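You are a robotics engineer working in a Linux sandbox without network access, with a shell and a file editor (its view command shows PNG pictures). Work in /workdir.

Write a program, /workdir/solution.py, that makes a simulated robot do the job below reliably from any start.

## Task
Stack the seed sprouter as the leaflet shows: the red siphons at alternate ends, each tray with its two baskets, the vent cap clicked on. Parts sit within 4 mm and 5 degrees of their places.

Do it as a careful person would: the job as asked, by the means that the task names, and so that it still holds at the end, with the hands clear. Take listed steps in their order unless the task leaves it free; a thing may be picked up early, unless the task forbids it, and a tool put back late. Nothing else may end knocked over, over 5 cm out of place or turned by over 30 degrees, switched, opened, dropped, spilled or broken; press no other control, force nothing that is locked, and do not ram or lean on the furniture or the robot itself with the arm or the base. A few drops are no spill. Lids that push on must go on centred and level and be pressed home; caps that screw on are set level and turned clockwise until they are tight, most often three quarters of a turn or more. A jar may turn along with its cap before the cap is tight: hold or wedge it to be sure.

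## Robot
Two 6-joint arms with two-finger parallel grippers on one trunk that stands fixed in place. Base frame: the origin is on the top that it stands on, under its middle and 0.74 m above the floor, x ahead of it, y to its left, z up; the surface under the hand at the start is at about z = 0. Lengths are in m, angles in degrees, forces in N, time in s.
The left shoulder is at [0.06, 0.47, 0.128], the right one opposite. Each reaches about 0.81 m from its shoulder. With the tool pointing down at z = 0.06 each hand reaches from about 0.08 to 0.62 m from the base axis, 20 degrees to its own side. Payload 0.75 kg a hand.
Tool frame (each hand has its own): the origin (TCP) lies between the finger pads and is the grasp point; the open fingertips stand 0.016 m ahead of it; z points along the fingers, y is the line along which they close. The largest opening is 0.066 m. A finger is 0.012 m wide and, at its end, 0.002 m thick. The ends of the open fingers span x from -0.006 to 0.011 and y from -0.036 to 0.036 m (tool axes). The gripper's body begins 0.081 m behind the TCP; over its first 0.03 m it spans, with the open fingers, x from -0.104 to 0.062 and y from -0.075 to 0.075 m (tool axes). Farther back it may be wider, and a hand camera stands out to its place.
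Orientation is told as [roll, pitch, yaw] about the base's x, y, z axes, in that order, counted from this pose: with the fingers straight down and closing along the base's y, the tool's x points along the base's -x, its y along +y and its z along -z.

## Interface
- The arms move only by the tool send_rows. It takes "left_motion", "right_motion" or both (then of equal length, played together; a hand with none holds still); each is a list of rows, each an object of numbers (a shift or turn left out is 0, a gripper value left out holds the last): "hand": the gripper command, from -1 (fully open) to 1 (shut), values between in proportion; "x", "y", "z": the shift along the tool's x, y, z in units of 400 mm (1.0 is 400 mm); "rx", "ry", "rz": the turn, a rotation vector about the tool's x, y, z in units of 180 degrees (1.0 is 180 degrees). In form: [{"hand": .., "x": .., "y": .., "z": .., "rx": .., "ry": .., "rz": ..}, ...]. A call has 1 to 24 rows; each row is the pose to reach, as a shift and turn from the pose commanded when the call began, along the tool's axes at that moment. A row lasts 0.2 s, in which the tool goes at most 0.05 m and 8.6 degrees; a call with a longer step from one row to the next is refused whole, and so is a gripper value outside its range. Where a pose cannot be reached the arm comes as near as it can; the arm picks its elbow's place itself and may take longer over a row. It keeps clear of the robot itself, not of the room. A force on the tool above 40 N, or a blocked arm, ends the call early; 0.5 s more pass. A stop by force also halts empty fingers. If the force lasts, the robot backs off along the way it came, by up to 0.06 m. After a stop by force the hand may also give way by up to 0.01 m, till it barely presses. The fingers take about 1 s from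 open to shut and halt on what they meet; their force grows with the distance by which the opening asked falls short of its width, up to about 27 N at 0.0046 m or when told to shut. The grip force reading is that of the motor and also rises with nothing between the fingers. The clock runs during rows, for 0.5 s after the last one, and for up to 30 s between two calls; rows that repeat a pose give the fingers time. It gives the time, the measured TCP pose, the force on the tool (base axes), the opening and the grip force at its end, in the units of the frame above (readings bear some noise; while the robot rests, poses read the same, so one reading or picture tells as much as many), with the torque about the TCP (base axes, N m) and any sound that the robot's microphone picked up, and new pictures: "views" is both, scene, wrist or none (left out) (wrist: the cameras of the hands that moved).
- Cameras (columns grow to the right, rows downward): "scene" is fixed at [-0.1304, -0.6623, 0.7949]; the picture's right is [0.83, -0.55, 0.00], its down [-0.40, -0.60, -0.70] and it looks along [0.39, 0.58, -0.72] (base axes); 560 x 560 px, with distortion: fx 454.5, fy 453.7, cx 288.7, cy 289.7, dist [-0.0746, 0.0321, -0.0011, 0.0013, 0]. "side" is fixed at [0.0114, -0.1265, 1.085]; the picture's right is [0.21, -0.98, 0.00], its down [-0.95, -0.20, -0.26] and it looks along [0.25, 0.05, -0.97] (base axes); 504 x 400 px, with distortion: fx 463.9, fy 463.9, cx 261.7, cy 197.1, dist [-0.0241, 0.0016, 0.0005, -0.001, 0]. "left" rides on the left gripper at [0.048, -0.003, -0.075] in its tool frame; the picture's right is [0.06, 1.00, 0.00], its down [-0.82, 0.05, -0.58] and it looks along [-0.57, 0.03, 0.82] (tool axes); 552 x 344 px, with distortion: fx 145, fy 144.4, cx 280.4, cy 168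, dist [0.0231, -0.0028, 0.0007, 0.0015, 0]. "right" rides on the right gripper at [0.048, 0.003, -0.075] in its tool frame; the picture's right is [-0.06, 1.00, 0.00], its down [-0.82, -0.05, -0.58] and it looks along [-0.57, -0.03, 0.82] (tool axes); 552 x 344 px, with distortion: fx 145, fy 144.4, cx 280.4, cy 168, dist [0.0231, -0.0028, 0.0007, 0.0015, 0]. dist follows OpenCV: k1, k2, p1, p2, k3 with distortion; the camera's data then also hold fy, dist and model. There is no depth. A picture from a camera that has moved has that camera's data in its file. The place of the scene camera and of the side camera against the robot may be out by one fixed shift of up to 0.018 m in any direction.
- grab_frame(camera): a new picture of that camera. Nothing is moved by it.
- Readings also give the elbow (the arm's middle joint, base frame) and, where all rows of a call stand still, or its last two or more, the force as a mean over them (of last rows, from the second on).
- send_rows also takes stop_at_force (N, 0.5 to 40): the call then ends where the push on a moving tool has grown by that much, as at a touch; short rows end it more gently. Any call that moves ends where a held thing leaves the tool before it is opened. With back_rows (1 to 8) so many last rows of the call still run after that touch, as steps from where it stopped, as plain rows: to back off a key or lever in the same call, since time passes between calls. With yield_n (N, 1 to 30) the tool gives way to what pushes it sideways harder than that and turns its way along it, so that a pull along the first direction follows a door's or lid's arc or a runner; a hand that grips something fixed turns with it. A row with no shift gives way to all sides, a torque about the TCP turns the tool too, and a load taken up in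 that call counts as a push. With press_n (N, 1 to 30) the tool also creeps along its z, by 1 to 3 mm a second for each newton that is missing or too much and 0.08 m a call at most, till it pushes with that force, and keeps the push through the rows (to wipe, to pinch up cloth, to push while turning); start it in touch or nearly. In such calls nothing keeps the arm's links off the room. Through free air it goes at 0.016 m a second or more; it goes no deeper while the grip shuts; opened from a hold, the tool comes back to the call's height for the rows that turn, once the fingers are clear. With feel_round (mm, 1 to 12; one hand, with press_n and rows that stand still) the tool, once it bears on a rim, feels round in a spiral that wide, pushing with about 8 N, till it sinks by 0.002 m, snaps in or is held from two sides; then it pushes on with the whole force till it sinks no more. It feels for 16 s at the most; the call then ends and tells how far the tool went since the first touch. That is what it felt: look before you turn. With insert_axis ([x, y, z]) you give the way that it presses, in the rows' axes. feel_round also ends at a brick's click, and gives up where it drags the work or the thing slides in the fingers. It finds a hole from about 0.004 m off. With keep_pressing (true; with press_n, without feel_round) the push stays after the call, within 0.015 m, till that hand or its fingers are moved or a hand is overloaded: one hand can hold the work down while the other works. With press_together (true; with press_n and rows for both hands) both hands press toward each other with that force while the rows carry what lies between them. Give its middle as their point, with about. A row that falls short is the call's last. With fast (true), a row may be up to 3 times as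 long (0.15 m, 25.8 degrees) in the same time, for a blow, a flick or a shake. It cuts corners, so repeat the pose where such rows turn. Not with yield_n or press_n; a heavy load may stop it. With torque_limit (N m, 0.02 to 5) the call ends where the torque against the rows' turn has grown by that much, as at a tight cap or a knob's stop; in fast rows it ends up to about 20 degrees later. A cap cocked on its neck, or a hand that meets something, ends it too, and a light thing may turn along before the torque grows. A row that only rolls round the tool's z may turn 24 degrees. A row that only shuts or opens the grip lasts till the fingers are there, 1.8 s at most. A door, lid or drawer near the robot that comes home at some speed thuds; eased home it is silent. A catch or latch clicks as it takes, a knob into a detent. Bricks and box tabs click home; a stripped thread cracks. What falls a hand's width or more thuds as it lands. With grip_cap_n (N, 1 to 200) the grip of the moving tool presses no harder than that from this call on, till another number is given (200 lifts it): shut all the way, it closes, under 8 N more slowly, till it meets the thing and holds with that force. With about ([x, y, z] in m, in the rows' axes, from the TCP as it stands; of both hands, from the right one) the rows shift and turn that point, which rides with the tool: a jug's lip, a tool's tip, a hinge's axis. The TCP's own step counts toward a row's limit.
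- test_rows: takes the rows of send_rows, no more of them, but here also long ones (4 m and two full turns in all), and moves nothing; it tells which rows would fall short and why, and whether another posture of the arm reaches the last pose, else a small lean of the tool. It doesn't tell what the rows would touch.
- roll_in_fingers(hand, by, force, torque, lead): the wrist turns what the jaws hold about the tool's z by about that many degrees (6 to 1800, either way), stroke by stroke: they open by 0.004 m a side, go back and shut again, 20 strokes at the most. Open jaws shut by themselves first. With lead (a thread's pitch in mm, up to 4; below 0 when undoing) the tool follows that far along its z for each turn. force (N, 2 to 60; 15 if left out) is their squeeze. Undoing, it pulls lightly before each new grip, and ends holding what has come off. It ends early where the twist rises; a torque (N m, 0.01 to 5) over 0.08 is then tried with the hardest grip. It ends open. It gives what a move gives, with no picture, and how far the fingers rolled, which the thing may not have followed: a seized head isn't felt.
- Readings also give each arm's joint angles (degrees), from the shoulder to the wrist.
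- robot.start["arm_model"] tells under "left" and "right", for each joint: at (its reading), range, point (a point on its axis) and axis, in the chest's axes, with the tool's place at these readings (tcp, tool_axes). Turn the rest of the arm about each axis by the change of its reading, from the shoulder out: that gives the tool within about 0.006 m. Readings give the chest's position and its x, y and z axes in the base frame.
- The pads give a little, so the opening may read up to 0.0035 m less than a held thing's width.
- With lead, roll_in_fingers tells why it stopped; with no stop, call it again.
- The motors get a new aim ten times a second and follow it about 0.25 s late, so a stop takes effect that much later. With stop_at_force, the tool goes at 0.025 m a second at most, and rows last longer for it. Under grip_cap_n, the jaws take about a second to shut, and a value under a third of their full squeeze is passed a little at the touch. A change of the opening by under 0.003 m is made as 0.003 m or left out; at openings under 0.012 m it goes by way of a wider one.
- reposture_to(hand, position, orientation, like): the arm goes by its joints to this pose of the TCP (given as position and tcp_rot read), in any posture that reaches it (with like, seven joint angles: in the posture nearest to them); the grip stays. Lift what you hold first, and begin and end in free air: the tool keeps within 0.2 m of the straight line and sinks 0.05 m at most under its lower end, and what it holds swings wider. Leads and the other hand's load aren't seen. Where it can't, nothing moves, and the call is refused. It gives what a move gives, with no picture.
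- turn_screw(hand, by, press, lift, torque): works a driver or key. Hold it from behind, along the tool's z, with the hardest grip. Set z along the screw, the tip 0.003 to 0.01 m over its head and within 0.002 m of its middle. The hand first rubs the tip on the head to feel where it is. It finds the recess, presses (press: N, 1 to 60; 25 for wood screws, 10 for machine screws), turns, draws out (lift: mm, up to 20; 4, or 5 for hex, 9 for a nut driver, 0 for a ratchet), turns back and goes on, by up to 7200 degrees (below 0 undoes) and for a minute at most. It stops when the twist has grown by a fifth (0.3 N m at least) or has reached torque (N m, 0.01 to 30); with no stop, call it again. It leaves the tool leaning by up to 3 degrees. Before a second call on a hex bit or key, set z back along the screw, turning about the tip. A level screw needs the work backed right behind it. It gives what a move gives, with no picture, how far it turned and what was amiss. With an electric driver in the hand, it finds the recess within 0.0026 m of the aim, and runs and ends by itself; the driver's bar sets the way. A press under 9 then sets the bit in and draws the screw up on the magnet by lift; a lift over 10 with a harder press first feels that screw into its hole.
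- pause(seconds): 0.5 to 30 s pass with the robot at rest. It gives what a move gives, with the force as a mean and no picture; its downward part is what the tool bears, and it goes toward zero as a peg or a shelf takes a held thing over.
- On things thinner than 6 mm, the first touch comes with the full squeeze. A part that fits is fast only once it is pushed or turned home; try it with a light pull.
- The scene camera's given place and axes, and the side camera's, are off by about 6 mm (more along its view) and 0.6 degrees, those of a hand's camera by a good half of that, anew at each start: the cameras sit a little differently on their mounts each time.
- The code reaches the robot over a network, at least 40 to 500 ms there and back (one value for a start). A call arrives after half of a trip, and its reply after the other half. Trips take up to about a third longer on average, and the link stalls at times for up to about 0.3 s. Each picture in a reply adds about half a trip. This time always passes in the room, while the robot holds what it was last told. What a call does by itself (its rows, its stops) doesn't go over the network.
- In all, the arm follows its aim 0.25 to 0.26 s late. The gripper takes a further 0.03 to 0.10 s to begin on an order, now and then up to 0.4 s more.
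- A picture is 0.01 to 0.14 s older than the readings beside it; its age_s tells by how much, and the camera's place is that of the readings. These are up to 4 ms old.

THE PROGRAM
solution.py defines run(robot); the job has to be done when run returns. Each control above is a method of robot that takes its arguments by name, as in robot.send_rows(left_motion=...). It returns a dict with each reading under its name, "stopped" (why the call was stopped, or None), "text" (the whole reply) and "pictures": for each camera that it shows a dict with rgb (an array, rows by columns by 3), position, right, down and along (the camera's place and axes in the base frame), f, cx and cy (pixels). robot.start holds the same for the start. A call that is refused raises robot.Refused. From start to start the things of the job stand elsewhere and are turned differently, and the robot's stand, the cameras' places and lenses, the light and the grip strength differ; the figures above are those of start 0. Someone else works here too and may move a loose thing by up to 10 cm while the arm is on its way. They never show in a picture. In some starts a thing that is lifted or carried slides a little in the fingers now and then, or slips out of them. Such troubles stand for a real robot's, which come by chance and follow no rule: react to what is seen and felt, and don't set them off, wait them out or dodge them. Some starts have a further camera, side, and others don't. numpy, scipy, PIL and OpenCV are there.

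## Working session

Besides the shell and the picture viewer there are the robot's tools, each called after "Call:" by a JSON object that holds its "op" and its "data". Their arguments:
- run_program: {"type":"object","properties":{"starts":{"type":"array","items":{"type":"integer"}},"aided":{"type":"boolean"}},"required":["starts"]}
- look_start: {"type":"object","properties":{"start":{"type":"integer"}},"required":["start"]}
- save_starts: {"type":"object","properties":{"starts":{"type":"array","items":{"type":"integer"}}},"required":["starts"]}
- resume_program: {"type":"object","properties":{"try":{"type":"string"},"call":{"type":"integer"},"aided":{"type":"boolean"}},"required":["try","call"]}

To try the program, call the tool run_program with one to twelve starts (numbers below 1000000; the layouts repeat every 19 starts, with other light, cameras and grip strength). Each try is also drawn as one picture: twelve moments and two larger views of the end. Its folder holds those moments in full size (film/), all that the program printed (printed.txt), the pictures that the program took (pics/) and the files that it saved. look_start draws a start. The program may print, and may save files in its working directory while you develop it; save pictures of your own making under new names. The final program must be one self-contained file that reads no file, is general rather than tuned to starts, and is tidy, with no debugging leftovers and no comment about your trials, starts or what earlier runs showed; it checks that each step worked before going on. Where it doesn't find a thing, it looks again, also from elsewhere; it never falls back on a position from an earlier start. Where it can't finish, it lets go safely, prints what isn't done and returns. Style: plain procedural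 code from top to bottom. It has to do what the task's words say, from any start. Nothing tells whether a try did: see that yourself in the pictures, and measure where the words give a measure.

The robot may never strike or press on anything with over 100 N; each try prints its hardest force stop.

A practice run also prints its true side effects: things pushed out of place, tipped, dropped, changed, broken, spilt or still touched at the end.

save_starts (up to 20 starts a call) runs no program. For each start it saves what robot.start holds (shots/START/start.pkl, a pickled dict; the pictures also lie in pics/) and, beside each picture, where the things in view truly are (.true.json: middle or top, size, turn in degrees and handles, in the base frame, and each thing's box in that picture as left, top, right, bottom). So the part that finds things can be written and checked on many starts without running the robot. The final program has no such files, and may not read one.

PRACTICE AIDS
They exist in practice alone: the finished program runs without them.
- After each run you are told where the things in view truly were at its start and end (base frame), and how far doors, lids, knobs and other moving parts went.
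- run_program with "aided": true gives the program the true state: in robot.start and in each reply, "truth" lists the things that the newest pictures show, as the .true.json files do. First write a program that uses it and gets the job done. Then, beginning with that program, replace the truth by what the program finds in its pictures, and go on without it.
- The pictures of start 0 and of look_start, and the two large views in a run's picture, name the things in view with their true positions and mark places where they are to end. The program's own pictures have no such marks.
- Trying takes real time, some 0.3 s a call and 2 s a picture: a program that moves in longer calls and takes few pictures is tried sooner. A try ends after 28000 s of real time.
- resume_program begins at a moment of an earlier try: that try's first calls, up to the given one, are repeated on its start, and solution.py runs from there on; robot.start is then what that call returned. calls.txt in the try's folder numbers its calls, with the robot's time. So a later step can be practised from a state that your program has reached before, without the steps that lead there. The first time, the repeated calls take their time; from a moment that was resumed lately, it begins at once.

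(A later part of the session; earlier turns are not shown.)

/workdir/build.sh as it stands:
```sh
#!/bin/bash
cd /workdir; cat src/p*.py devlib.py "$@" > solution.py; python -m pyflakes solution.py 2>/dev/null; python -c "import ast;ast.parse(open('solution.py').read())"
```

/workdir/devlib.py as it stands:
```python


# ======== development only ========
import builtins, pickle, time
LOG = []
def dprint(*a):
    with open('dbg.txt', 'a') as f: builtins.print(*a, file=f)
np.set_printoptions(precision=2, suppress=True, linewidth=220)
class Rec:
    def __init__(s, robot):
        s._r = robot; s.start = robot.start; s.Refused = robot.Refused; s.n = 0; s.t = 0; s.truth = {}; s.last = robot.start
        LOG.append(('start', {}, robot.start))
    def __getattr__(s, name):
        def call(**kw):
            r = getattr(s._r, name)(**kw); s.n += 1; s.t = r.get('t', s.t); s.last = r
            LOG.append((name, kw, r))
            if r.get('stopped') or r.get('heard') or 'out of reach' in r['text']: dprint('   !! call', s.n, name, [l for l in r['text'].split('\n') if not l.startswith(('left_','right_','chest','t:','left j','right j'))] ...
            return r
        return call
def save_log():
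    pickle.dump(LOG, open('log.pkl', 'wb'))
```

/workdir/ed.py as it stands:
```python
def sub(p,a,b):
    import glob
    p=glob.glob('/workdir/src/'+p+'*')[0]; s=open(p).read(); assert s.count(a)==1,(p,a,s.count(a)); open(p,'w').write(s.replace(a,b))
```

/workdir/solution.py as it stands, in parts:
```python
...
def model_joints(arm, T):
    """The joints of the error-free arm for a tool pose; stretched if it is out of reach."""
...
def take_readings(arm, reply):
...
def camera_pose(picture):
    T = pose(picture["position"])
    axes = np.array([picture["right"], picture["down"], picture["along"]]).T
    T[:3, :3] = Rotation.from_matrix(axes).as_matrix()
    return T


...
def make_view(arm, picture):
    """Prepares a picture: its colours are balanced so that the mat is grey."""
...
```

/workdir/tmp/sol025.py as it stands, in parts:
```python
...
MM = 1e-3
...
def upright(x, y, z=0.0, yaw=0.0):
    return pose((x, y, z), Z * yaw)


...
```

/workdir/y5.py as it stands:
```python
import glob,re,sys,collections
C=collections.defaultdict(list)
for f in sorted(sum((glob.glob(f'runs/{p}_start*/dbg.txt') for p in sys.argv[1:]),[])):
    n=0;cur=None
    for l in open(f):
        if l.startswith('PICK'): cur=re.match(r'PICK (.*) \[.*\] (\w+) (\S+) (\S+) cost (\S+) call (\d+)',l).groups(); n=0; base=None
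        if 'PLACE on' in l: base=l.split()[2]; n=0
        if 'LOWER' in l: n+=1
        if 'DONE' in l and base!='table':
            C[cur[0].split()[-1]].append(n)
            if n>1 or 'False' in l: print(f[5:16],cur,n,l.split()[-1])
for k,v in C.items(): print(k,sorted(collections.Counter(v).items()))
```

```bash
cd /workdir && cat ed.py && python - <<'EOF'
from ed import sub
sub('p3','''    view = dict(arm=arm, lens=picture, width=arm["width"],
                q=model_joints(arm, camera_pose(picture) @ inv(arm["mount"])))
''','''    view = dict(arm=arm, lens=picture, width=arm["width"], q=arm["q"])
''')
sub('p7','''    return make_view(arm, robot.grab_frame(camera=arm["name"])["pictures"][arm["name"]])
''','''    """A picture from the hand at rest, together with the arm's readings of that moment."""
    reply = robot.send_rows(**{arm["name"] + "_motion": [dict(z=0.0)]}, views="wrist")
    take_readings(arm, reply)
    return make_view(arm, reply["pictures"][arm["name"]])
''')
EOF
./build.sh dev1.py; cp solution.py tmp/sol026.py; python y5.py 025
```

```text
def sub(p,a,b):
    import glob
    p=glob.glob('/workdir/src/'+p+'*')[0]; s=open(p).read(); assert s.count(a)==1,(p,a,s.count(a)); open(p,'w').write(s.replace(a,b))
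025_start77 ('tray', 'right', '90', '-8', '1.9', '168') 1 False
025_start77 ('tray', 'left', '90', '0', '0.0', '198') 2 True
025_start77 ('purple basket', 'right', '90', '-32', '5.5', '380') 2 True
025_start78 ('vent cap', 'right', '0', '-16', '1.0', '417') 2 True
025_start79 ('vent cap', 'right', '0', '-16', '1.0', '427') 3 True
025_start80 ('lid', 'right', '120', '-8', '0.4', '509') 1 False
025_start80 ('lid', 'right', '120', '-8', '0.4', '544') 2 True
025_start82 ('lid', 'right', '90', '-16', '1.1', '442') 2 True
025_start83 ('tray', 'right', '90', '0', '0.1', '152') 2 True
025_start83 ('orange basket', 'right', '90', '-16', '6.8', '189') 2 True
025_start84 ('green basket', 'left', '90', '-16', '1.5', '133') 2 True
025_start84 ('orange basket', 'right', '90', '-8', '0.3', '282') 2 True
025_start86 ('tray', 'left', '-90', '0', '0.0', '292') 2 True
tray [(1, 34), (2, 3)]
basket [(1, 68), (2, 4)]
siphon [(1, 36)]
lid [(1, 11), (2, 2)]
cap [(1, 10), (2, 1), (3, 1)]
```

Call:
{"op": "run_program", "data": {"starts": [84,80,82,76], "aided": true}}

```text
start 84: the program ran to its end; ended at 1036 s after 547 calls; force stops 0; side effects: none; picture: runs/026_start84/film.png
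truly, at the start (base frame, m): sprouter dish middle [0.341, -0.022, 0.026], turned -89.0 degrees; sprouter tray middle [0.198, 0.21, 0.023], turned -171.0 degrees; siphon cap middle [0.196, 0.046, 0.015], turned -120.0 degrees; green seed basket middle [0.501, 0.265, 0.015], turned 19.0 degrees; green seed basket middle [0.531, 0.156, 0.015], turned -6.0 degrees; sprouter tray middle [0.108, -0.232, 0.023], turned 45.0 degrees; siphon cap middle [0.24, 0.008, 0.015], turned -88.0 degrees; orange seed basket middle [0.59, 0.048, 0.015], turned 132.0 degrees; orange seed basket middle [0.45, -0.078, 0.015], turned -5.0 degrees; sprouter tray middle [0.371, 0.186, 0.023], turned -85.0 degrees; siphon cap middle [0.16, -0.013, 0.015], turned -138.0 degrees; purple seed basket middle [0.491, -0.25, 0.015], turned 158.0 degrees; purple seed basket middle [0.424, -0.407, 0.015], turned 67.0 degrees; sprouter lid middle [0.372, -0.238, 0.014], turned -92.0 degrees; vent cap middle [0.254, -0.18, 0.011], turned 84.0 degrees; sprouter leaflet middle [0.657, -0.279, 0.133], turned -90.0 degrees
truly, at the end (base frame, m): sprouter dish middle [0.341, -0.022, 0.026], turned -89.0 degrees; sprouter tray middle [0.342, -0.021, 0.07], turned -89.0 degrees; siphon cap middle [0.343, -0.085, 0.153], turned 149.0 degrees; green seed basket middle [0.343, -0.028, 0.071], turned 91.0 degrees; green seed basket middle [0.342, 0.035, 0.071], turned 92.0 degrees; sprouter tray middle [0.342, -0.02, 0.111], turned 91.0 degrees; siphon cap middle [0.343, -0.084, 0.071], turned 7.0 degrees; orange seed basket middle [0.343, -0.078, 0.112], turned 91.0 degrees; orange seed basket middle [0.343, -0.012, 0.112], turned -89.0 degrees; sprouter tray middle [0.341, -0.021, 0.152], turned -89.0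 degrees; siphon cap middle [0.342, 0.043, 0.112], turned 102.0 degrees; purple seed basket middle [0.341, 0.036, 0.153], turned -89.0 degrees; purple seed basket middle [0.343, -0.028, 0.153], turned 91.0 degrees; sprouter lid middle [0.341, -0.021, 0.184], turned 91.0 degrees; vent cap middle [0.341, -0.021, 0.191], turned 116.0 degrees
the tray is not where it was; trying again
the stack is not where it was; trying again
The sprouter is stacked.

start 80: the program ran to its end; ended at 1191 s after 545 calls; force stops 0; side effects: none; picture: runs/026_start80/film.png
truly, at the start (base frame, m): sprouter dish middle [0.264, -0.009, 0.026], turned -85.0 degrees; sprouter tray middle [0.142, 0.226, 0.023], turned -96.0 degrees; siphon cap middle [0.158, 0.082, 0.015], turned -68.0 degrees; green seed basket middle [0.442, 0.319, 0.015], turned -96.0 degrees; green seed basket middle [0.578, 0.128, 0.015], turned -135.0 degrees; sprouter tray middle [0.045, -0.219, 0.023], turned 12.0 degrees; siphon cap middle [0.169, 0.027, 0.015], turned 105.0 degrees; orange seed basket middle [0.378, 0.041, 0.015], turned 174.0 degrees; orange seed basket middle [0.407, -0.063, 0.015], turned -176.0 degrees; sprouter tray middle [0.297, 0.238, 0.023], turned -76.0 degrees; siphon cap middle [0.099, -0.001, 0.015], turned -11.0 degrees; purple seed basket middle [0.373, -0.179, 0.015], turned 7.0 degrees; purple seed basket middle [0.42, -0.293, 0.015], turned -10.0 degrees; sprouter lid middle [0.288, -0.378, 0.014], turned 118.0 degrees; vent cap middle [0.123, -0.088, 0.011], turned -56.0 degrees; sprouter leaflet middle [0.583, -0.263, 0.133], turned -93.0 degrees
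truly, at the end (base frame, m): sprouter dish middle [0.264, -0.009, 0.026], turned -85.0 degrees; sprouter tray middle [0.264, -0.008, 0.152], turned -86.0 degrees; siphon cap middle [0.26, 0.055, 0.112], turned 79.0 degrees; green seed basket middle [0.261, 0.047, 0.071], turned 95.0 degrees; green seed basket middle [0.266, -0.018, 0.071], turned -85.0 degrees; sprouter tray middle [0.264, -0.008, 0.111], turned 94.0 degrees; siphon cap middle [0.27, -0.072, 0.071], turned 7.0 degrees; orange seed basket middle [0.267, -0.066, 0.112], turned -86.0 degrees; orange seed basket middle [0.265, -0.001, 0.112], turned -85.0 degrees; sprouter tray middle [0.265, -0.009, 0.07], turned -85.0 degrees; siphon cap middle [0.269, -0.072, 0.153], turned 113.0 degrees; purple seed basket middle [0.261, 0.048, 0.153], turned -86.0 degrees; purple seed basket middle [0.265, -0.017, 0.153], turned -86.0 degrees; sprouter lid middle [0.263, -0.008, 0.184], turned -86.0 degrees; vent cap middle [0.263, -0.008, 0.191], turned -11.0 degrees; sprouter leaflet middle [0.583, -0.263, 0.133], turned -93.0 degrees
the orange basket is not where it was; trying again
The sprouter is stacked.

start 82: the program ran to its end; ended at 1044 s after 531 calls; force stops 0; side effects: none; picture: runs/026_start82/film.png
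truly, at the start (base frame, m): sprouter dish middle [0.362, -0.04, 0.026], turned -79.0 degrees; sprouter tray middle [0.169, 0.241, 0.023], turned -116.0 degrees; siphon cap middle [0.233, 0.106, 0.015], turned 148.0 degrees; green seed basket middle [0.658, 0.178, 0.015], turned 117.0 degrees; green seed basket middle [0.486, 0.167, 0.015], turned -15.0 degrees; sprouter tray middle [0.108, -0.228, 0.023], turned -141.0 degrees; siphon cap middle [0.165, -0.036, 0.015], turned 7.0 degrees; orange seed basket middle [0.531, 0.036, 0.015], turned 11.0 degrees; orange seed basket middle [0.481, -0.077, 0.015], turned 0.0 degrees; sprouter tray middle [0.366, 0.22, 0.023], turned -78.0 degrees; siphon cap middle [0.156, -0.078, 0.015], turned -93.0 degrees; purple seed basket middle [0.486, -0.19, 0.015], turned 0.0 degrees; purple seed basket middle [0.462, -0.331, 0.015], turned 21.0 degrees; sprouter lid middle [0.325, -0.273, 0.014], turned -74.0 degrees; vent cap middle [0.098, -0.061, 0.011], turned -81.0 degrees; sprouter leaflet middle [0.641, -0.268, 0.133], turned -86.0 degrees
truly, at the end (base frame, m): sprouter dish middle [0.362, -0.04, 0.026], turned -79.0 degrees; sprouter tray middle [0.362, -0.039, 0.07], turned -79.0 degrees; siphon cap middle [0.35, 0.024, 0.112], turned -14.0 degrees; green seed basket middle [0.364, -0.046, 0.071], turned 101.0 degrees; green seed basket middle [0.351, 0.015, 0.071], turned -79.0 degrees; sprouter tray middle [0.362, -0.039, 0.111], turned 101.0 degrees; siphon cap middle [0.375, -0.101, 0.071], turned 35.0 degrees; orange seed basket middle [0.362, -0.031, 0.112], turned 101.0 degrees; orange seed basket middle [0.374, -0.093, 0.112], turned -79.0 degrees; sprouter tray middle [0.362, -0.039, 0.152], turned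 -79.0 degrees; siphon cap middle [0.374, -0.102, 0.153], turned 5.0 degrees; purple seed basket middle [0.352, 0.017, 0.153], turned -79.0 degrees; purple seed basket middle [0.363, -0.048, 0.153], turned 101.0 degrees; sprouter lid middle [0.361, -0.04, 0.184], turned 101.0 degrees; vent cap middle [0.361, -0.04, 0.191], turned -177.0 degrees
The sprouter is stacked.

start 76: the program ran to its end; ended at 1058 s after 528 calls; force stops 0; side effects: none; picture: runs/026_start76/film.png
truly, at the start (base frame, m): sprouter dish middle [0.23, -0.02, 0.026], turned -90.0 degrees; sprouter tray middle [0.09, 0.227, 0.023], turned 34.0 degrees; siphon cap middle [0.133, 0.076, 0.015], turned -96.0 degrees; green seed basket middle [0.446, 0.252, 0.015], turned 113.0 degrees; green seed basket middle [0.44, 0.113, 0.015], turned -90.0 degrees; sprouter tray middle [0.07, -0.303, 0.023], turned 175.0 degrees; siphon cap middle [0.126, 0.028, 0.015], turned 156.0 degrees; orange seed basket middle [0.373, 0.011, 0.015], turned -99.0 degrees; orange seed basket middle [0.393, -0.085, 0.015], turned -122.0 degrees; sprouter tray middle [0.293, 0.247, 0.023], turned -90.0 degrees; siphon cap middle [0.126, -0.032, 0.015], turned 75.0 degrees; purple seed basket middle [0.353, -0.195, 0.015], turned 6.0 degrees; purple seed basket middle [0.361, -0.308, 0.015], turned -1.0 degrees; sprouter lid middle [0.244, -0.275, 0.014], turned -83.0 degrees; vent cap middle [0.093, -0.136, 0.011], turned 72.0 degrees; sprouter leaflet middle [0.554, -0.29, 0.133], turned -90.0 degrees
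truly, at the end (base frame, m): sprouter dish middle [0.23, -0.02, 0.026], turned -90.0 degrees; sprouter tray middle [0.23, -0.019, 0.152], turned -90.0 degrees; siphon cap middle [0.23, -0.082, 0.153], turned -147.0 degrees; green seed basket middle [0.231, -0.026, 0.071], turned 89.0 degrees; green seed basket middle [0.23, 0.036, 0.071], turned 90.0 degrees; sprouter tray middle [0.23, -0.019, 0.111], turned 90.0 degrees; siphon cap middle [0.23, 0.044, 0.112], turned -155.0 degrees; orange seed basket middle [0.231, -0.011, 0.112], turned 89.0 degrees; orange seed basket middle [0.229, -0.076, 0.112], turned -90.0 degrees; sprouter tray middle [0.23, -0.02, 0.07], turned -90.0 degrees; siphon cap middle [0.23, -0.083, 0.071], turned 179.0 degrees; purple seed basket middle [0.23, 0.037, 0.153], turned -90.0 degrees; purple seed basket middle [0.23, -0.027, 0.153], turned 90.0 degrees; sprouter lid middle [0.23, -0.018, 0.184], turned 90.0 degrees; vent cap middle [0.23, -0.018, 0.191], turned 151.0 degrees; sprouter leaflet middle [0.554, -0.29, 0.133], turned -90.0 degrees
The sprouter is stacked.
```

```bash
cd /workdir && python y5.py 026; python y8.py 026 | head -8; python y9.py 026 | head -3; grep -B12 -A3 "not where" runs/026_start84/dbg.txt | cut -c1-200
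```

```text
026_start82 ('vent cap', 'right', '0', '16', '1.0', '468') 2 True
tray [(1, 12)]
basket [(1, 24)]
siphon [(1, 12)]
lid [(1, 4)]
cap [(1, 3), (2, 1)]
end 12 true mean [-56.35   0.24] sd [0.87 0.99] min [-58.12  -1.03] max [-54.92   2.38]
   free est-true [ 0.03 -0.04] [0.85 1.03] [1.68 1.69]  held est-true [0.34 0.2 ] [1.1  1.04] [2.49 2.2 ]
mid 12 true mean [ 8.03 -0.01] sd [0.77 0.97] min [ 6.88 -1.64] max [9.22 1.17]
   free est-true [-0.06  0.01] [0.45 0.62] [0.77 1.03]  held est-true [-0.2   0.15] [0.62 0.77] [1.21 1.4 ]
[0 0 0 3 6 3 0 0 0] [0 0 0 2 7 3 0 0 0]
   026_start82 410 [9.22 0.28] [ 8.79 -0.75] [ 8.61 -0.47] 0.9999999999999999 1.0
   026_start80 137 [9.14 1.17] [9.27 2.02] [9.22 0.52] 0.8507322412546879 0.9939387802998697
   026_start80 417 [9.05 0.17] [ 8.45 -0.13] [ 8.34 -0.19] 1.0 1.0
end 12 moved at release [-0.1  -0.13] [0.28 0.28] held err [0.3  0.11] [1.26 1.19] free-held est [0.73 0.56]
mid 12 moved at release [-0.09 -0.25] [0.3  0.42] held err [-0.3  -0.06] [0.4  0.83] free-held est [0.39 0.92]
   026_start82 292 [ 7.86 -1.47] [ 7.86 -1.47] [ 7.98 -0.45] [ 6.91 -0.71] 1.0
   look 53 thing 1.00/0.57 base -  d[ -0.3   0.1  -0.0 |  0.5  -0.0   0.0] TRUE [0.45, -0.079] yaw -6.0 tilt 0 z [0.06, 0.09]
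  PLACE on table call 53
   look 55 thing 1.00/0.57 base - rel[  1.8   0.3  58.9 | -0.4   0.1  -0.5] d[  0.2  -0.1  -0.1 | -0.6   0.0  -0.1] TRUE [0.265, -0.252] yaw 86.0 tilt 0 z [0.059, 0.089]
  LOWER nudge [0. 0. 0.]
   look 57 thing 1.00/0.58 base - rel[  0.6  -0.6   7.4 |  0.2   0.1  -0.2] d[  0.1   0.1   0.2 |  0.3   0.0  -0.1] TRUE [0.264, -0.251] yaw 86.0 tilt 0 z [0.007, 0.038]
   settle 1 [  2.5   2.4  -1.7 |  0.8  -0.7   0.2] -> [  0.4   0.3  -0.9 |  0.3  -0.2   0.2]
   dip 59 rel[  0.4   0.1  -0.0 | -0.1  -0.3  -0.3] lag 4.0 F [-6.3, -5.8, 10.2]
   look 60 thing 1.00/0.58 base - rel[  0.3   0.3   0.1 |  0.1  -0.3  -0.4] d[  0.0   0.1   0.2 |  0.2  -0.0  -0.1] TRUE [0.265, -0.25] yaw 86.0 tilt 0 z [0.0, 0.03]
  DONE orange basket False
PICK tray [0.387, 0.194, -0.0] left 90 8 cost 0.3 call 62 t 122.2
   look 66 thing 0.00/0.66 base -   TRUE [0.39, 0.275] yaw -87.0 tilt 0 z [0.0, 0.046]
   FOUND tray [[0.403, 0.285, 0.0]]
PRINT 66 the tray is not where it was; trying again
PICK tray [0.215, 0.218, -0.0] left 90 8 cost 0.3 call 68 t 164.5
   look 71 thing 0.64/0.76 base -   TRUE [0.198, 0.21] yaw -171.0 tilt 0 z [0.0, 0.046]
   look 73 thing 0.67/0.70 base -   TRUE [0.198, 0.21] yaw -171.0 tilt 0 z [0.0, 0.046]
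--
   front left True
  DONE tray True
PICK green basket [0.516, 0.273, 0.0] left 90 0 cost 2.9 call 97 t 212.5
   look 100 thing 1.00/0.77 base -   TRUE [0.501, 0.265] yaw 19.0 tilt 0 z [0.0, 0.03]
   look 102 thing 1.00/0.68 base -   TRUE [0.501, 0.265] yaw 19.0 tilt 0 z [0.0, 0.03]
   settle 1 [  1.9   0.3   0.5 | -0.3  -0.0  -0.4] -> [  0.1   0.9   0.8 | -0.2   0.4  -0.3]
   grip 6.7
   look 106 thing 1.00/0.57 base -   TRUE [0.501, 0.265] yaw 19.0 tilt 0 z [0.0, 0.03]
   look 108 thing 0.96/0.51 base -  d[  0.1   0.1   0.1 |  0.2  -0.0   0.0] TRUE [0.501, 0.265] yaw 19.0 tilt 0 z [0.06, 0.091]
  PLACE on tray call 108
   look 111 thing 0.92/0.56 base 0.29/0.14 rel[ -1.4  -0.7  57.8 | -0.2   0.2  -0.2] d[ -0.3  -0.4   0.0 | -0.1  -0.1  -0.1] TRUE [0.338, 0.036] yaw -89.0 tilt 0 z [0.114, 0.144]
   look 112 thing 0.92/0.56 base 0.37/0.15 rel[ -1.4  -1.2  57.6 | -0.2   0.1  -0.2] d[ -0.1  -0.1  -0.0 |  0.0  -0.1  -0.0] TRUE [0.338, 0.036] yaw -89.0 tilt 0 z [0.114, 0.144]
PRINT 112 the stack is not where it was; trying again
  PLACE on table call 113
   look 115 thing 0.72/0.56 base - rel[  1.0   0.1  61.3 |  0.3  -0.0  -0.4] d[  0.1  -0.0   0.0 |  0.2  -0.1  -0.1] TRUE [0.235, 0.202] yaw -89.0 tilt 0 z [0.062, 0.092]
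  LOWER nudge [0. 0. 0.]
```

```bash
cd /workdir && python - <<'EOF'
from ed import sub
sub('p6','upright(7.5 * MM, 0, 9 * MM)','upright(6.5 * MM, 0, 9 * MM)')
EOF
for r in 026_start82 025_start78 025_start79; do echo == $r; sed -n '/PICK vent cap/,$p' runs/$r/dbg.txt | cut -c1-330 | sed -n '7,40p'; done
```

```text
== 026_start82
   look 481 thing 1.00/0.60 base -  d[  0.0   0.0  -0.1 |  0.0   0.0  -0.0] TRUE [0.099, -0.062] yaw -81.0 tilt 0 z [0.062, 0.083]
  PLACE on lid call 481
   look 484 thing 1.00/0.60 base 1.00/0.34 rel[  0.4   1.2  59.7 | -0.2  -0.1   0.2] d[ -0.0   0.0  -0.1 | -0.1  -0.1   0.0] TRUE [0.363, -0.039] yaw -177.0 tilt 0 z [0.239, 0.261]
  LOWER nudge [0. 0. 0.]
   look 486 thing 1.00/0.59 base 0.99/0.40 rel[  1.0   0.3  24.1 | -0.1   0.1   0.2] d[ -0.0   0.0  -0.0 | -0.0   0.1  -0.0] TRUE [0.363, -0.04] yaw -177.0 tilt 0 z [0.204, 0.225]
   settle 1 [ -0.6   0.3  -0.3 |  0.5  -0.6  -0.2] -> [  0.3  -0.2   0.5 | -0.1   0.1   0.1]
   dip 488 rel[ -1.4  -0.1  14.7 |  0.1   0.2  -0.2] lag 3.7 F [1.5, 0.3, 6.7]
   look 489 thing 1.00/0.28 base 0.97/0.40 rel[ -1.1   0.0  14.3 |  0.3   0.2  -0.1] d[ -0.1   0.1   0.0 |  0.1   0.2   0.0] TRUE [0.362, -0.038] yaw -177.0 tilt 0 z [0.194, 0.215]
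   look 491 thing 1.00/0.59 base 1.00/0.39 rel[ -1.0   0.2  26.2 |  0.8   1.3   0.0] d[ -0.2   0.1  -0.2 |  0.7   1.3   0.0] TRUE [0.362, -0.038] yaw -177.0 tilt 0 z [0.206, 0.227]
  LOWER nudge [0.79 1.16 0.  ]
   look 493 thing 1.00/0.58 base 1.00/0.54 rel[ -2.4   0.8  23.6 |  0.1   0.2   0.0] d[ -0.0   0.0  -0.0 |  0.2   0.2   0.0] TRUE [0.363, -0.036] yaw -177.0 tilt 2 z [0.203, 0.225]
   settle 2 [ -0.6  -1.8   0.2 |  0.4  -0.3  -0.0] -> [  0.1  -0.2  -1.5 | -0.1   0.2   0.1]
   dip 496 rel[ -1.5   1.1  14.4 |  0.1  -0.2  -0.1] lag 3.4 F [-3.1, -5.6, 1.3]
   dip 498 rel[ -1.0  -0.1   1.3 |  0.1   0.1  -0.1] lag 4.3 F [-6.3, -10.2, 0.1]
   !! call 500 send_rows ['heard: snap']
   pressed 501 True rel[ -2.3   1.0   0.3 |  0.1  -0.1  -0.1] [([-6.3, -10.2, 0.1], None), ([-7.6, -10.8, 4.6], None), ([-6.0, -9.9, 9.3], 'snap'), ([2.1, 0.5, 11.8], None)]
   look 502 thing 1.00/0.28 base 0.90/0.35 rel[ -1.6   0.7   0.3 | -0.1  -0.4  -0.2] d[  0.0  -0.1   0.0 | -0.1  -0.3  -0.0] TRUE [0.364, -0.036] yaw -177.0 tilt 2 z [0.18, 0.202]
   look 505 thing 1.00/0.44 base 1.00/0.50 rel[ -0.2   0.1   0.1 |  0.0   0.6  -0.0]  TRUE [0.364, -0.037] yaw -177.0 tilt 0 z [0.18, 0.201]
  DONE vent cap True
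   side 508 right sup ['0.94/0.37', '1.00/0.13', '0.93/0.15', '1.00/0.14', '0.99/0.81'] est [[-0.8, 1.1], [-0.2, 1.5], [0.1, 2.2], [1.8, 2.7]] true [[0.0, 1.0], [0.0, 2.0], [1.0, 3.0], [2.0, 3.0]] [362. -40.]
   side 512 left sup ['1.00/0.35', '-', '1.00/0.07', '1.00/0.09', '1.00/0.84'] est [[-0.7, 1.1], [-0.1, 1.6], [0.3, 2.2], [1.8, 2.6]] true [[0.0, 1.0], [0.0, 2.0], [1.0, 3.0], [2.0, 3.0]] [362. -40.]
LEAN [1.88 2.6  0.  ] call 512
NUDGE [-2.18 -3.   -0.  ] call 512
   side 515 left sup ['1.00/0.15', '-', '0.00/0.06', '1.00/0.06', '0.99/0.74'] est [[-0.6, 1.1], [-0.0, 1.6], [0.5, 2.3], [1.9, 2.6]] true [[0.0, 1.0], [0.0, 2.0], [1.0, 3.0], [2.0, 3.0]] [362. -40.]
   side 517 left sup ['1.00/0.13', '-', '1.00/0.06', '1.00/0.06', '0.96/0.65'] est [[-0.5, 1.1], [0.2, 1.6], [0.6, 2.2], [1.9, 2.5]] true [[0.0, 1.0], [0.0, 2.0], [1.0, 3.0], [2.0, 3.0]] [362. -40.]
   settle 1 [ -0.4  -0.4   1.9 | -0.6   0.2  -0.2] -> [  0.1  -0.1   0.8 | -0.3   0.2  -0.0]
   grip 30.6
   side 525 left sup ['1.00/0.36', '-', '-', '0.93/0.16', '0.99/0.83'] est [[-0.6, -0.4], [0.1, -1.4], [0.5, -2.3], [-0.3, -1.0]] true [[0.0, 1.0], [0.0, 1.0], [0.0, 1.0], [-1.0, 0.0]] [362. -40.]
   side 529 right sup ['0.91/0.36', '1.00/0.11', '1.00/0.12', '1.00/0.18', '0.99/0.81'] est [[-0.6, 0.2], [-0.2, -0.0], [-0.0, -1.6], [-0.4, -0.8]] true [[0.0, 1.0], [0.0, 1.0], [0.0, 1.0], [-1.0, 0.0]] [362. -40.]
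LEAN [-0.38 -0.8  -0.  ] call 529
PRINT 531 The sprouter is stacked.
END t 1043.5 calls 531 cpu 199.180937157
== 025_start78
   look 434 thing 1.00/0.62 base -  d[ -0.0  -0.0  -0.0 | -0.2   0.4  -0.0] TRUE [0.191, -0.056] yaw -179.0 tilt 0 z [0.061, 0.082]
  PLACE on lid call 434
   look 436 thing 1.00/0.62 base 0.96/0.70 rel[ -0.4   0.0  61.0 |  0.2   0.1   0.3] d[  0.0   0.0  -0.0 | -0.0   0.1  -0.1] TRUE [0.319, -0.01] yaw -175.0 tilt 1 z [0.24, 0.262]
  LOWER nudge [0. 0. 0.]
   look 438 thing 1.00/0.62 base 1.00/0.70 rel[ -0.3   0.5  25.9 |  0.2   0.3   0.2] d[ -0.0  -0.0   0.0 | -0.0   0.1  -0.1] TRUE [0.319, -0.01] yaw -175.0 tilt 1 z [0.205, 0.227]
   settle 1 [  0.0  -1.3  -1.9 |  0.5  -0.6  -0.2] -> [  0.2  -0.0  -0.6 | -0.2  -0.2  -0.2]
   dip 440 rel[  0.3   0.8  15.2 |  0.1   0.2   0.2] lag 4.2 F [-2.9, -5.8, 2.4]
   look 441 thing 1.00/0.56 base 1.00/0.70 rel[  0.2   1.0  15.1 |  0.1   0.3   0.2] d[ -0.0  -0.0  -0.0 | -0.0   0.1  -0.0] TRUE [0.319, -0.009] yaw -175.0 tilt 1 z [0.194, 0.216]
   look 443 thing 1.00/0.62 base 1.00/0.70 rel[  0.2   1.2  27.1 |  0.1   0.4  -0.1] d[ -0.0   0.0  -0.0 | -0.0   0.1  -0.1] TRUE [0.319, -0.009] yaw -175.0 tilt 1 z [0.207, 0.228]
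  LOWER nudge [-1.16 -0.78  0.  ]
   look 445 thing 1.00/0.62 base 1.00/0.71 rel[ -1.5  -0.1  24.4 |  0.1   0.3  -0.2] d[ -0.0  -0.0   0.0 | -0.0   0.1  -0.1] TRUE [0.318, -0.011] yaw -175.0 tilt 1 z [0.204, 0.226]
   settle 2 [  0.1  -1.4  -0.4 |  0.6  -0.7   0.2] -> [  0.4  -0.3  -0.4 | -0.1  -0.2  -0.1]
   dip 448 rel[ -0.6   0.6  11.0 | -0.5   0.5   0.0] lag -0.1 F [-4.5, -8.6, 0.1]
   dip 450 rel[ -0.5  -0.6   1.6 |  0.0  -0.2   0.0] lag 4.6 F [-4.0, -9.6, 2.2]
   !! call 452 send_rows ['heard: snap']
   pressed 453 True rel[ -0.3  -0.1   0.2 | -0.1  -0.1   0.1] [([-4.0, -9.6, 2.2], None), ([-2.3, -4.4, 8.1], None), ([-3.1, -5.9, 12.1], 'snap'), ([-5.0, -8.9, 3.5], None)]
   look 454 thing 1.00/0.29 base 1.00/0.70 rel[ -0.4  -0.1   0.2 | -0.1  -0.1   0.1] d[ -0.0  -0.0   0.0 | -0.0   0.0  -0.0] TRUE [0.319, -0.01] yaw -175.0 tilt 0 z [0.18, 0.201]
   look 457 thing 1.00/0.59 base 1.00/0.76 rel[  0.9   0.5   0.4 | -0.3   0.4   0.3]  TRUE [0.318, -0.01] yaw -175.0 tilt 0 z [0.18, 0.201]
  DONE vent cap True
   side 461 right sup ['0.92/0.38', '1.00/0.11', '0.88/0.11', '0.92/0.10', '0.99/0.81'] est [[-0.1, 0.5], [0.8, 1.5], [2.0, 3.6], [2.4, 2.6]] true [[0.0, 1.0], [1.0, 1.0], [2.0, 2.0], [2.0, 3.0]] [316. -13.]
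   side 467 left sup ['1.00/0.32', '1.00/0.11', '0.91/0.13', '0.36/0.11', '1.00/0.86'] est [[-0.2, 0.8], [0.6, 1.5], [1.9, 3.5], [2.4, 2.4]] true [[0.0, 1.0], [1.0, 1.0], [2.0, 2.0], [2.0, 3.0]] [316. -13.]
LEAN [2.4  2.43 0.  ] call 467
NUDGE [-2.75 -2.79 -0.  ] call 467
   side 472 right sup ['-', '-', '-', '-', '0.97/0.78'] est [[-0.2, 0.7], [0.7, 1.5], [2.0, 3.5], [2.4, 2.5]] true [[0.0, 1.0], [1.0, 1.0], [2.0, 2.0], [2.0, 3.0]] [316. -13.]
   side 474 right sup ['-', '-', '-', '-', '1.00/0.67'] est [[-0.1, 0.7], [0.8, 1.5], [2.0, 3.6], [2.4, 2.5]] true [[0.0, 1.0], [1.0, 1.0], [2.0, 2.0], [2.0, 3.0]] [316. -13.]
   settle 6 [ -1.8  -0.3   0.1 | -0.1   0.3  -0.1] -> [ -0.3   0.4   0.9 |  0.0  -0.1   0.1]
   grip 30.4
   side 488 right sup ['0.87/0.38', '1.00/0.11', '1.00/0.14', '0.83/0.11', '1.00/0.83'] est [[-0.1, 0.5], [0.6, 1.3], [2.1, 3.2], [0.8, 0.9]] true [[0.0, 1.0], [1.0, 1.0], [2.0, 2.0], [1.0, 1.0]] [316. -13.]
   side 494 left sup ['1.00/0.39', '1.00/0.11', '1.00/0.13', '0.32/0.25', '0.99/0.85'] est [[-0.3, 0.7], [0.4, 1.5], [2.0, 3.4], [0.7, 1.0]] true [[0.0, 1.0], [1.0, 1.0], [2.0, 2.0], [1.0, 1.0]] [316. -13.]
LEAN [0.74 1.03 0.  ] call 494
PRINT 497 The sprouter is stacked.
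END t 1019.6 calls 497 cpu 151.5010179
== 025_start79
   look 440 thing 1.00/0.72 base -  d[ -0.2   0.1   0.0 | -0.0   0.7   0.0] TRUE [0.21, -0.059] yaw -26.0 tilt 0 z [0.06, 0.081]
  PLACE on lid call 440
   look 442 thing 1.00/0.71 base 0.97/0.67 rel[ -0.4  -0.0  59.8 |  0.3  -0.3   0.1] d[  0.1   0.1   0.0 |  0.3  -0.4   0.0] TRUE [0.329, -0.028] yaw -23.0 tilt 5 z [0.237, 0.262]
  LOWER nudge [0. 0. 0.]
   look 444 thing 1.00/0.71 base 0.96/0.71 rel[  0.5   0.2  26.0 |  0.4  -0.2  -0.1] d[  0.1   0.1   0.0 |  0.3  -0.2  -0.0] TRUE [0.33, -0.027] yaw -24.0 tilt 5 z [0.203, 0.228]
   settle 12 [ -0.9  -1.1  -2.1 |  0.2  -0.2   0.1] -> [  0.1   0.6   0.9 |  0.2  -0.2  -0.2]
   dip 457 rel[  0.8  -0.3  14.9 | -0.2   0.2   0.3] lag 3.9 F [-1.7, -3.4, 3.4]
   look 458 thing 1.00/0.55 base 1.00/0.70 rel[  0.8  -0.3  14.9 |  0.0   0.2   0.2] d[ -0.0   0.0   0.0 |  0.2  -0.0  -0.1] TRUE [0.331, -0.028] yaw -23.0 tilt 4 z [0.192, 0.216]
   look 460 thing 1.00/0.71 base 0.94/0.71 rel[  1.1   0.1  28.1 |  0.4  -0.3   0.3] d[  0.1   0.1   0.1 |  0.4  -0.6   0.0] TRUE [0.33, -0.028] yaw -23.0 tilt 4 z [0.205, 0.229]
  LOWER nudge [-1.31 -0.49  0.  ]
   look 462 thing 1.00/0.72 base 0.98/0.71 rel[ -0.6  -0.7  21.8 | -0.2  -0.1  -0.0] d[  0.0   0.0   0.0 |  0.1  -0.0   0.0] TRUE [0.328, -0.029] yaw -23.0 tilt 4 z [0.199, 0.223]
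   settle 1 [ -1.3  -0.4   2.2 |  0.9  -0.2   0.0] -> [ -0.0   0.3   0.7 |  0.2  -0.1  -0.1]
   dip 464 rel[ -1.9  -0.2  17.4 | -0.1   0.1   0.1] lag 6.4 F [-4.7, -6.5, 4.5]
   look 465 thing 1.00/0.71 base 1.00/0.72 rel[ -1.9  -0.1  17.5 |  0.1   0.2   0.1] d[ -0.0   0.0   0.0 |  0.1   0.0   0.0] TRUE [0.327, -0.029] yaw -23.0 tilt 4 z [0.195, 0.218]
   look 467 thing 1.00/0.71 base 0.96/0.72 rel[ -2.3   0.3  27.6 |  0.2   0.3   0.3] d[  0.0   0.0   0.0 |  0.2   0.0   0.0] TRUE [0.327, -0.028] yaw -23.0 tilt 3 z [0.205, 0.228]
  LOWER nudge [1.31 0.5  0.  ]
   look 469 thing 1.00/0.72 base 0.95/0.71 rel[  1.5   1.0  24.2 |  0.3   0.0   0.2] d[  0.0   0.0   0.0 |  0.1  -0.0   0.0] TRUE [0.331, -0.027] yaw -23.0 tilt 4 z [0.201, 0.225]
   settle 1 [ -0.4  -1.5  -0.2 |  0.4  -0.4  -0.2] -> [  0.5   0.3   0.8 | -0.2  -0.3   0.0]
   dip 471 rel[  1.6   0.4  12.5 | -0.0   0.4  -0.1] lag 1.4 F [-2.3, -2.8, 0.8]
   dip 473 rel[  2.4   0.4   2.3 |  0.4  -0.2  -0.1] lag 5.3 F [-6.1, -9.7, 3.3]
   !! call 474 send_rows ['heard: snap']
   pressed 475 True rel[  2.4   0.9   1.4 |  0.4   0.0  -0.3] [([-6.1, -9.7, 3.3], None), ([-4.9, -6.9, 7.1], 'snap'), ([-4.0, -6.0, 2.4], None)]
   look 476 thing 1.00/0.36 base 0.95/0.69 rel[  2.5   0.8   1.4 |  0.5  -0.0  -0.4] d[ -0.0   0.0   0.0 |  0.1  -0.0  -0.1] TRUE [0.331, -0.027] yaw -24.0 tilt 3 z [0.179, 0.202]
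   look 479 thing 1.00/0.58 base 0.97/0.75 rel[  1.3   0.4   1.7 |  0.7  -0.1  -0.8]  TRUE [0.332, -0.027] yaw -24.0 tilt 0 z [0.18, 0.201]
  DONE vent cap True
   side 483 right sup ['1.00/0.28', '1.00/0.08', '1.00/0.11', '0.91/0.11', '1.00/0.81'] est [[0.5, 0.4], [0.6, 0.1], [0.3, -0.3], [0.1, -0.6]] true [[1.0, 0.0], [1.0, 0.0], [0.0, -1.0], [0.0, -1.0]] [332. -26.]
   side 488 left sup ['1.00/0.37', '1.00/0.09', '1.00/0.11', '0.84/0.13', '1.00/0.81'] est [[0.1, 0.1], [0.3, -0.5], [-0.1, -1.2], [-0.2, -1.0]] true [[1.0, 0.0], [1.0, 0.0], [0.0, -1.0], [0.0, -1.0]] [332. -26.]
LEAN [-0.21 -1.01 -0.  ] call 488
PRINT 491 The sprouter is stacked.
END t 909.6 calls 491 cpu 159.686318475
```

```bash
cd /workdir && grep -h "!! call" runs/01[0-9]_*/dbg.txt runs/02*/dbg.txt | sed 's/call [0-9]*//' | cut -c1-200 | sed 's/[0-9.-]\+/N/g' | sort | uniq -c | sort -rn | head -20; grep -h PRINT runs/01[5-9]_*/dbg.txt runs/02[0-6]*/dbg.txt | sed 's/PRINT [0-9]* //' | sort | uniq -c | sort -rn; grep -c SLID runs/01[5-9]_*/dbg.txt runs/02[0456]*/dbg.txt | grep -v ":0" | tr '\n' ' '
```

```text
     60    !!  send_rows ['heard: snap']
      9    !!  send_rows ['stops so far: N, the hardest at N N', 'stopped in row N (right hand): the force on the tool passed its limit at N N (the readings are from after the stop); the commanded pose is n
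      1    !!  send_rows t: N
      1    !!  send_rows ['stops so far: N, the hardest at N N', 'stopped in row N (right hand): the force on the tool passed its limit at N N (the readings are from after the stop); the commanded pose is 
      1    !!  send_rows ['stops so far: N, the hardest at N N', 'stopped in row N (left hand): the force on the tool passed its limit at N N (the readings are from after the stop); the commanded pose is no
      1    !!  send_rows ['stops so far: N, the hardest at N N', 'stopped in row N (left hand): the force on the tool passed its limit at N N (the readings are from after the stop); the commanded pose is n
      1    !!  send_rows ['stopped in row N (right hand): the held thing left the tool; the commanded pose is now the measured one']
      1    !!  send_rows ['stopped in row N (left hand): the held thing left the tool; the commanded pose is now the measured one']
      1    !!  send_rows ["left hand out of reach, approached as far as the arm can: row N (row N: the arm can't take that pose from this posture; short by N m and N degrees)"]
     77 The sprouter is stacked.
     13 the tray is not where it was; trying again
     10 the orange basket is not where it was; trying again
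      7 the lid does not go home; trying again
      6 there is no room for the tray; trying again
      6 the siphon is not where it was; trying again
      5 the stack is not where it was; trying again
      4 the green basket is not where it was; trying again
      3 there is no room for the tray
      3 forced tray; trying again
      3 forced siphon; trying again
      3 forced lid; trying again
      3 forced cap; trying again
      3 forced basket; trying again
      2 the right arm does not reach; trying again
      2 the purple basket is not where it was; trying again
      2 the orange basket does not go home; trying again
      2 the lid is not where it was; trying again
      1 there is no way to the orange basket; trying again
      1 the vent cap is not where it was; trying again
      1 the tray lies the other way round; trying again
      1 the tray does not go home; trying again
      1 the right arm was stopped on its way; trying again
      1 the right arm has no free way; trying again
      1 the orange basket is not where it was; going on
      1 the left arm was stopped on its way; trying again
      1 the fingers did not close on the tray; trying again
      1 Not stacked: tray, tray, lid
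runs/015_start0/dbg.txt:9 runs/015_start1/dbg.txt:5 runs/015_start17/dbg.txt:22 runs/015_start5/dbg.txt:12 runs/016_start10/dbg.txt:14 runs/016_start2/dbg.txt:4 runs/016_start3/dbg.txt:5 runs/016_start4/dbg.txt:9 runs/016_start6/dbg.txt:8 runs/016_start7/dbg.txt:10 runs/016_start8/dbg.txt:12 runs/016_start9/dbg.txt:3 runs/017_start11/dbg.txt:8 runs/017_start12/dbg.txt:3 runs/017_start13/dbg.txt:3 runs/017_start14/dbg.txt:3 runs/017_start15/dbg.txt:6 runs/017_start16/dbg.txt:5 runs/017_start18/dbg.txt:3 runs/017_start19/dbg.txt:2 runs/017_start20/dbg.txt:8 runs/018_start52/dbg.txt:8 runs/018_start53/dbg.txt:4 runs/018_start54/dbg.txt:1 runs/018_start56/dbg.txt:3 runs/019_start57/dbg.txt:3 runs/019_start58/dbg.txt:2 runs/019_start59/dbg.txt:1 runs/019_start60/dbg.txt:7 runs/019_start61/dbg.txt:7 runs/019_start62/dbg.txt:8 runs/019_start63/dbg.txt:3 runs/020_start58/dbg.txt:1 runs/020_start64/dbg.txt:3 runs/020_start65/dbg.txt:3 runs/020_start66/dbg.txt:5 runs/020_start67/dbg.txt:2 runs/020_start69/dbg.txt:3 runs/020_start70/dbg.txt:4 runs/024_start74/dbg.txt:4 runs/024_start75/dbg.txt:1 runs/025_start76/dbg.txt:2 runs/025_start77/dbg.txt:7 runs/025_start78/dbg.txt:1 runs/025_start79/dbg.txt:1 runs/025_start80/dbg.txt:8 runs/025_start81/dbg.txt:3 runs/025_start82/dbg.txt:1 runs/025_start83/dbg.txt:3 runs/025_start84/dbg.txt:3 runs/025_start85/dbg.txt:1 runs/025_start86/dbg.txt:1 runs/026_start76/dbg.txt:2 runs/026_start80/dbg.txt:5 runs/026_start82/dbg.txt:2 runs/026_start84/dbg.txt:5 
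```

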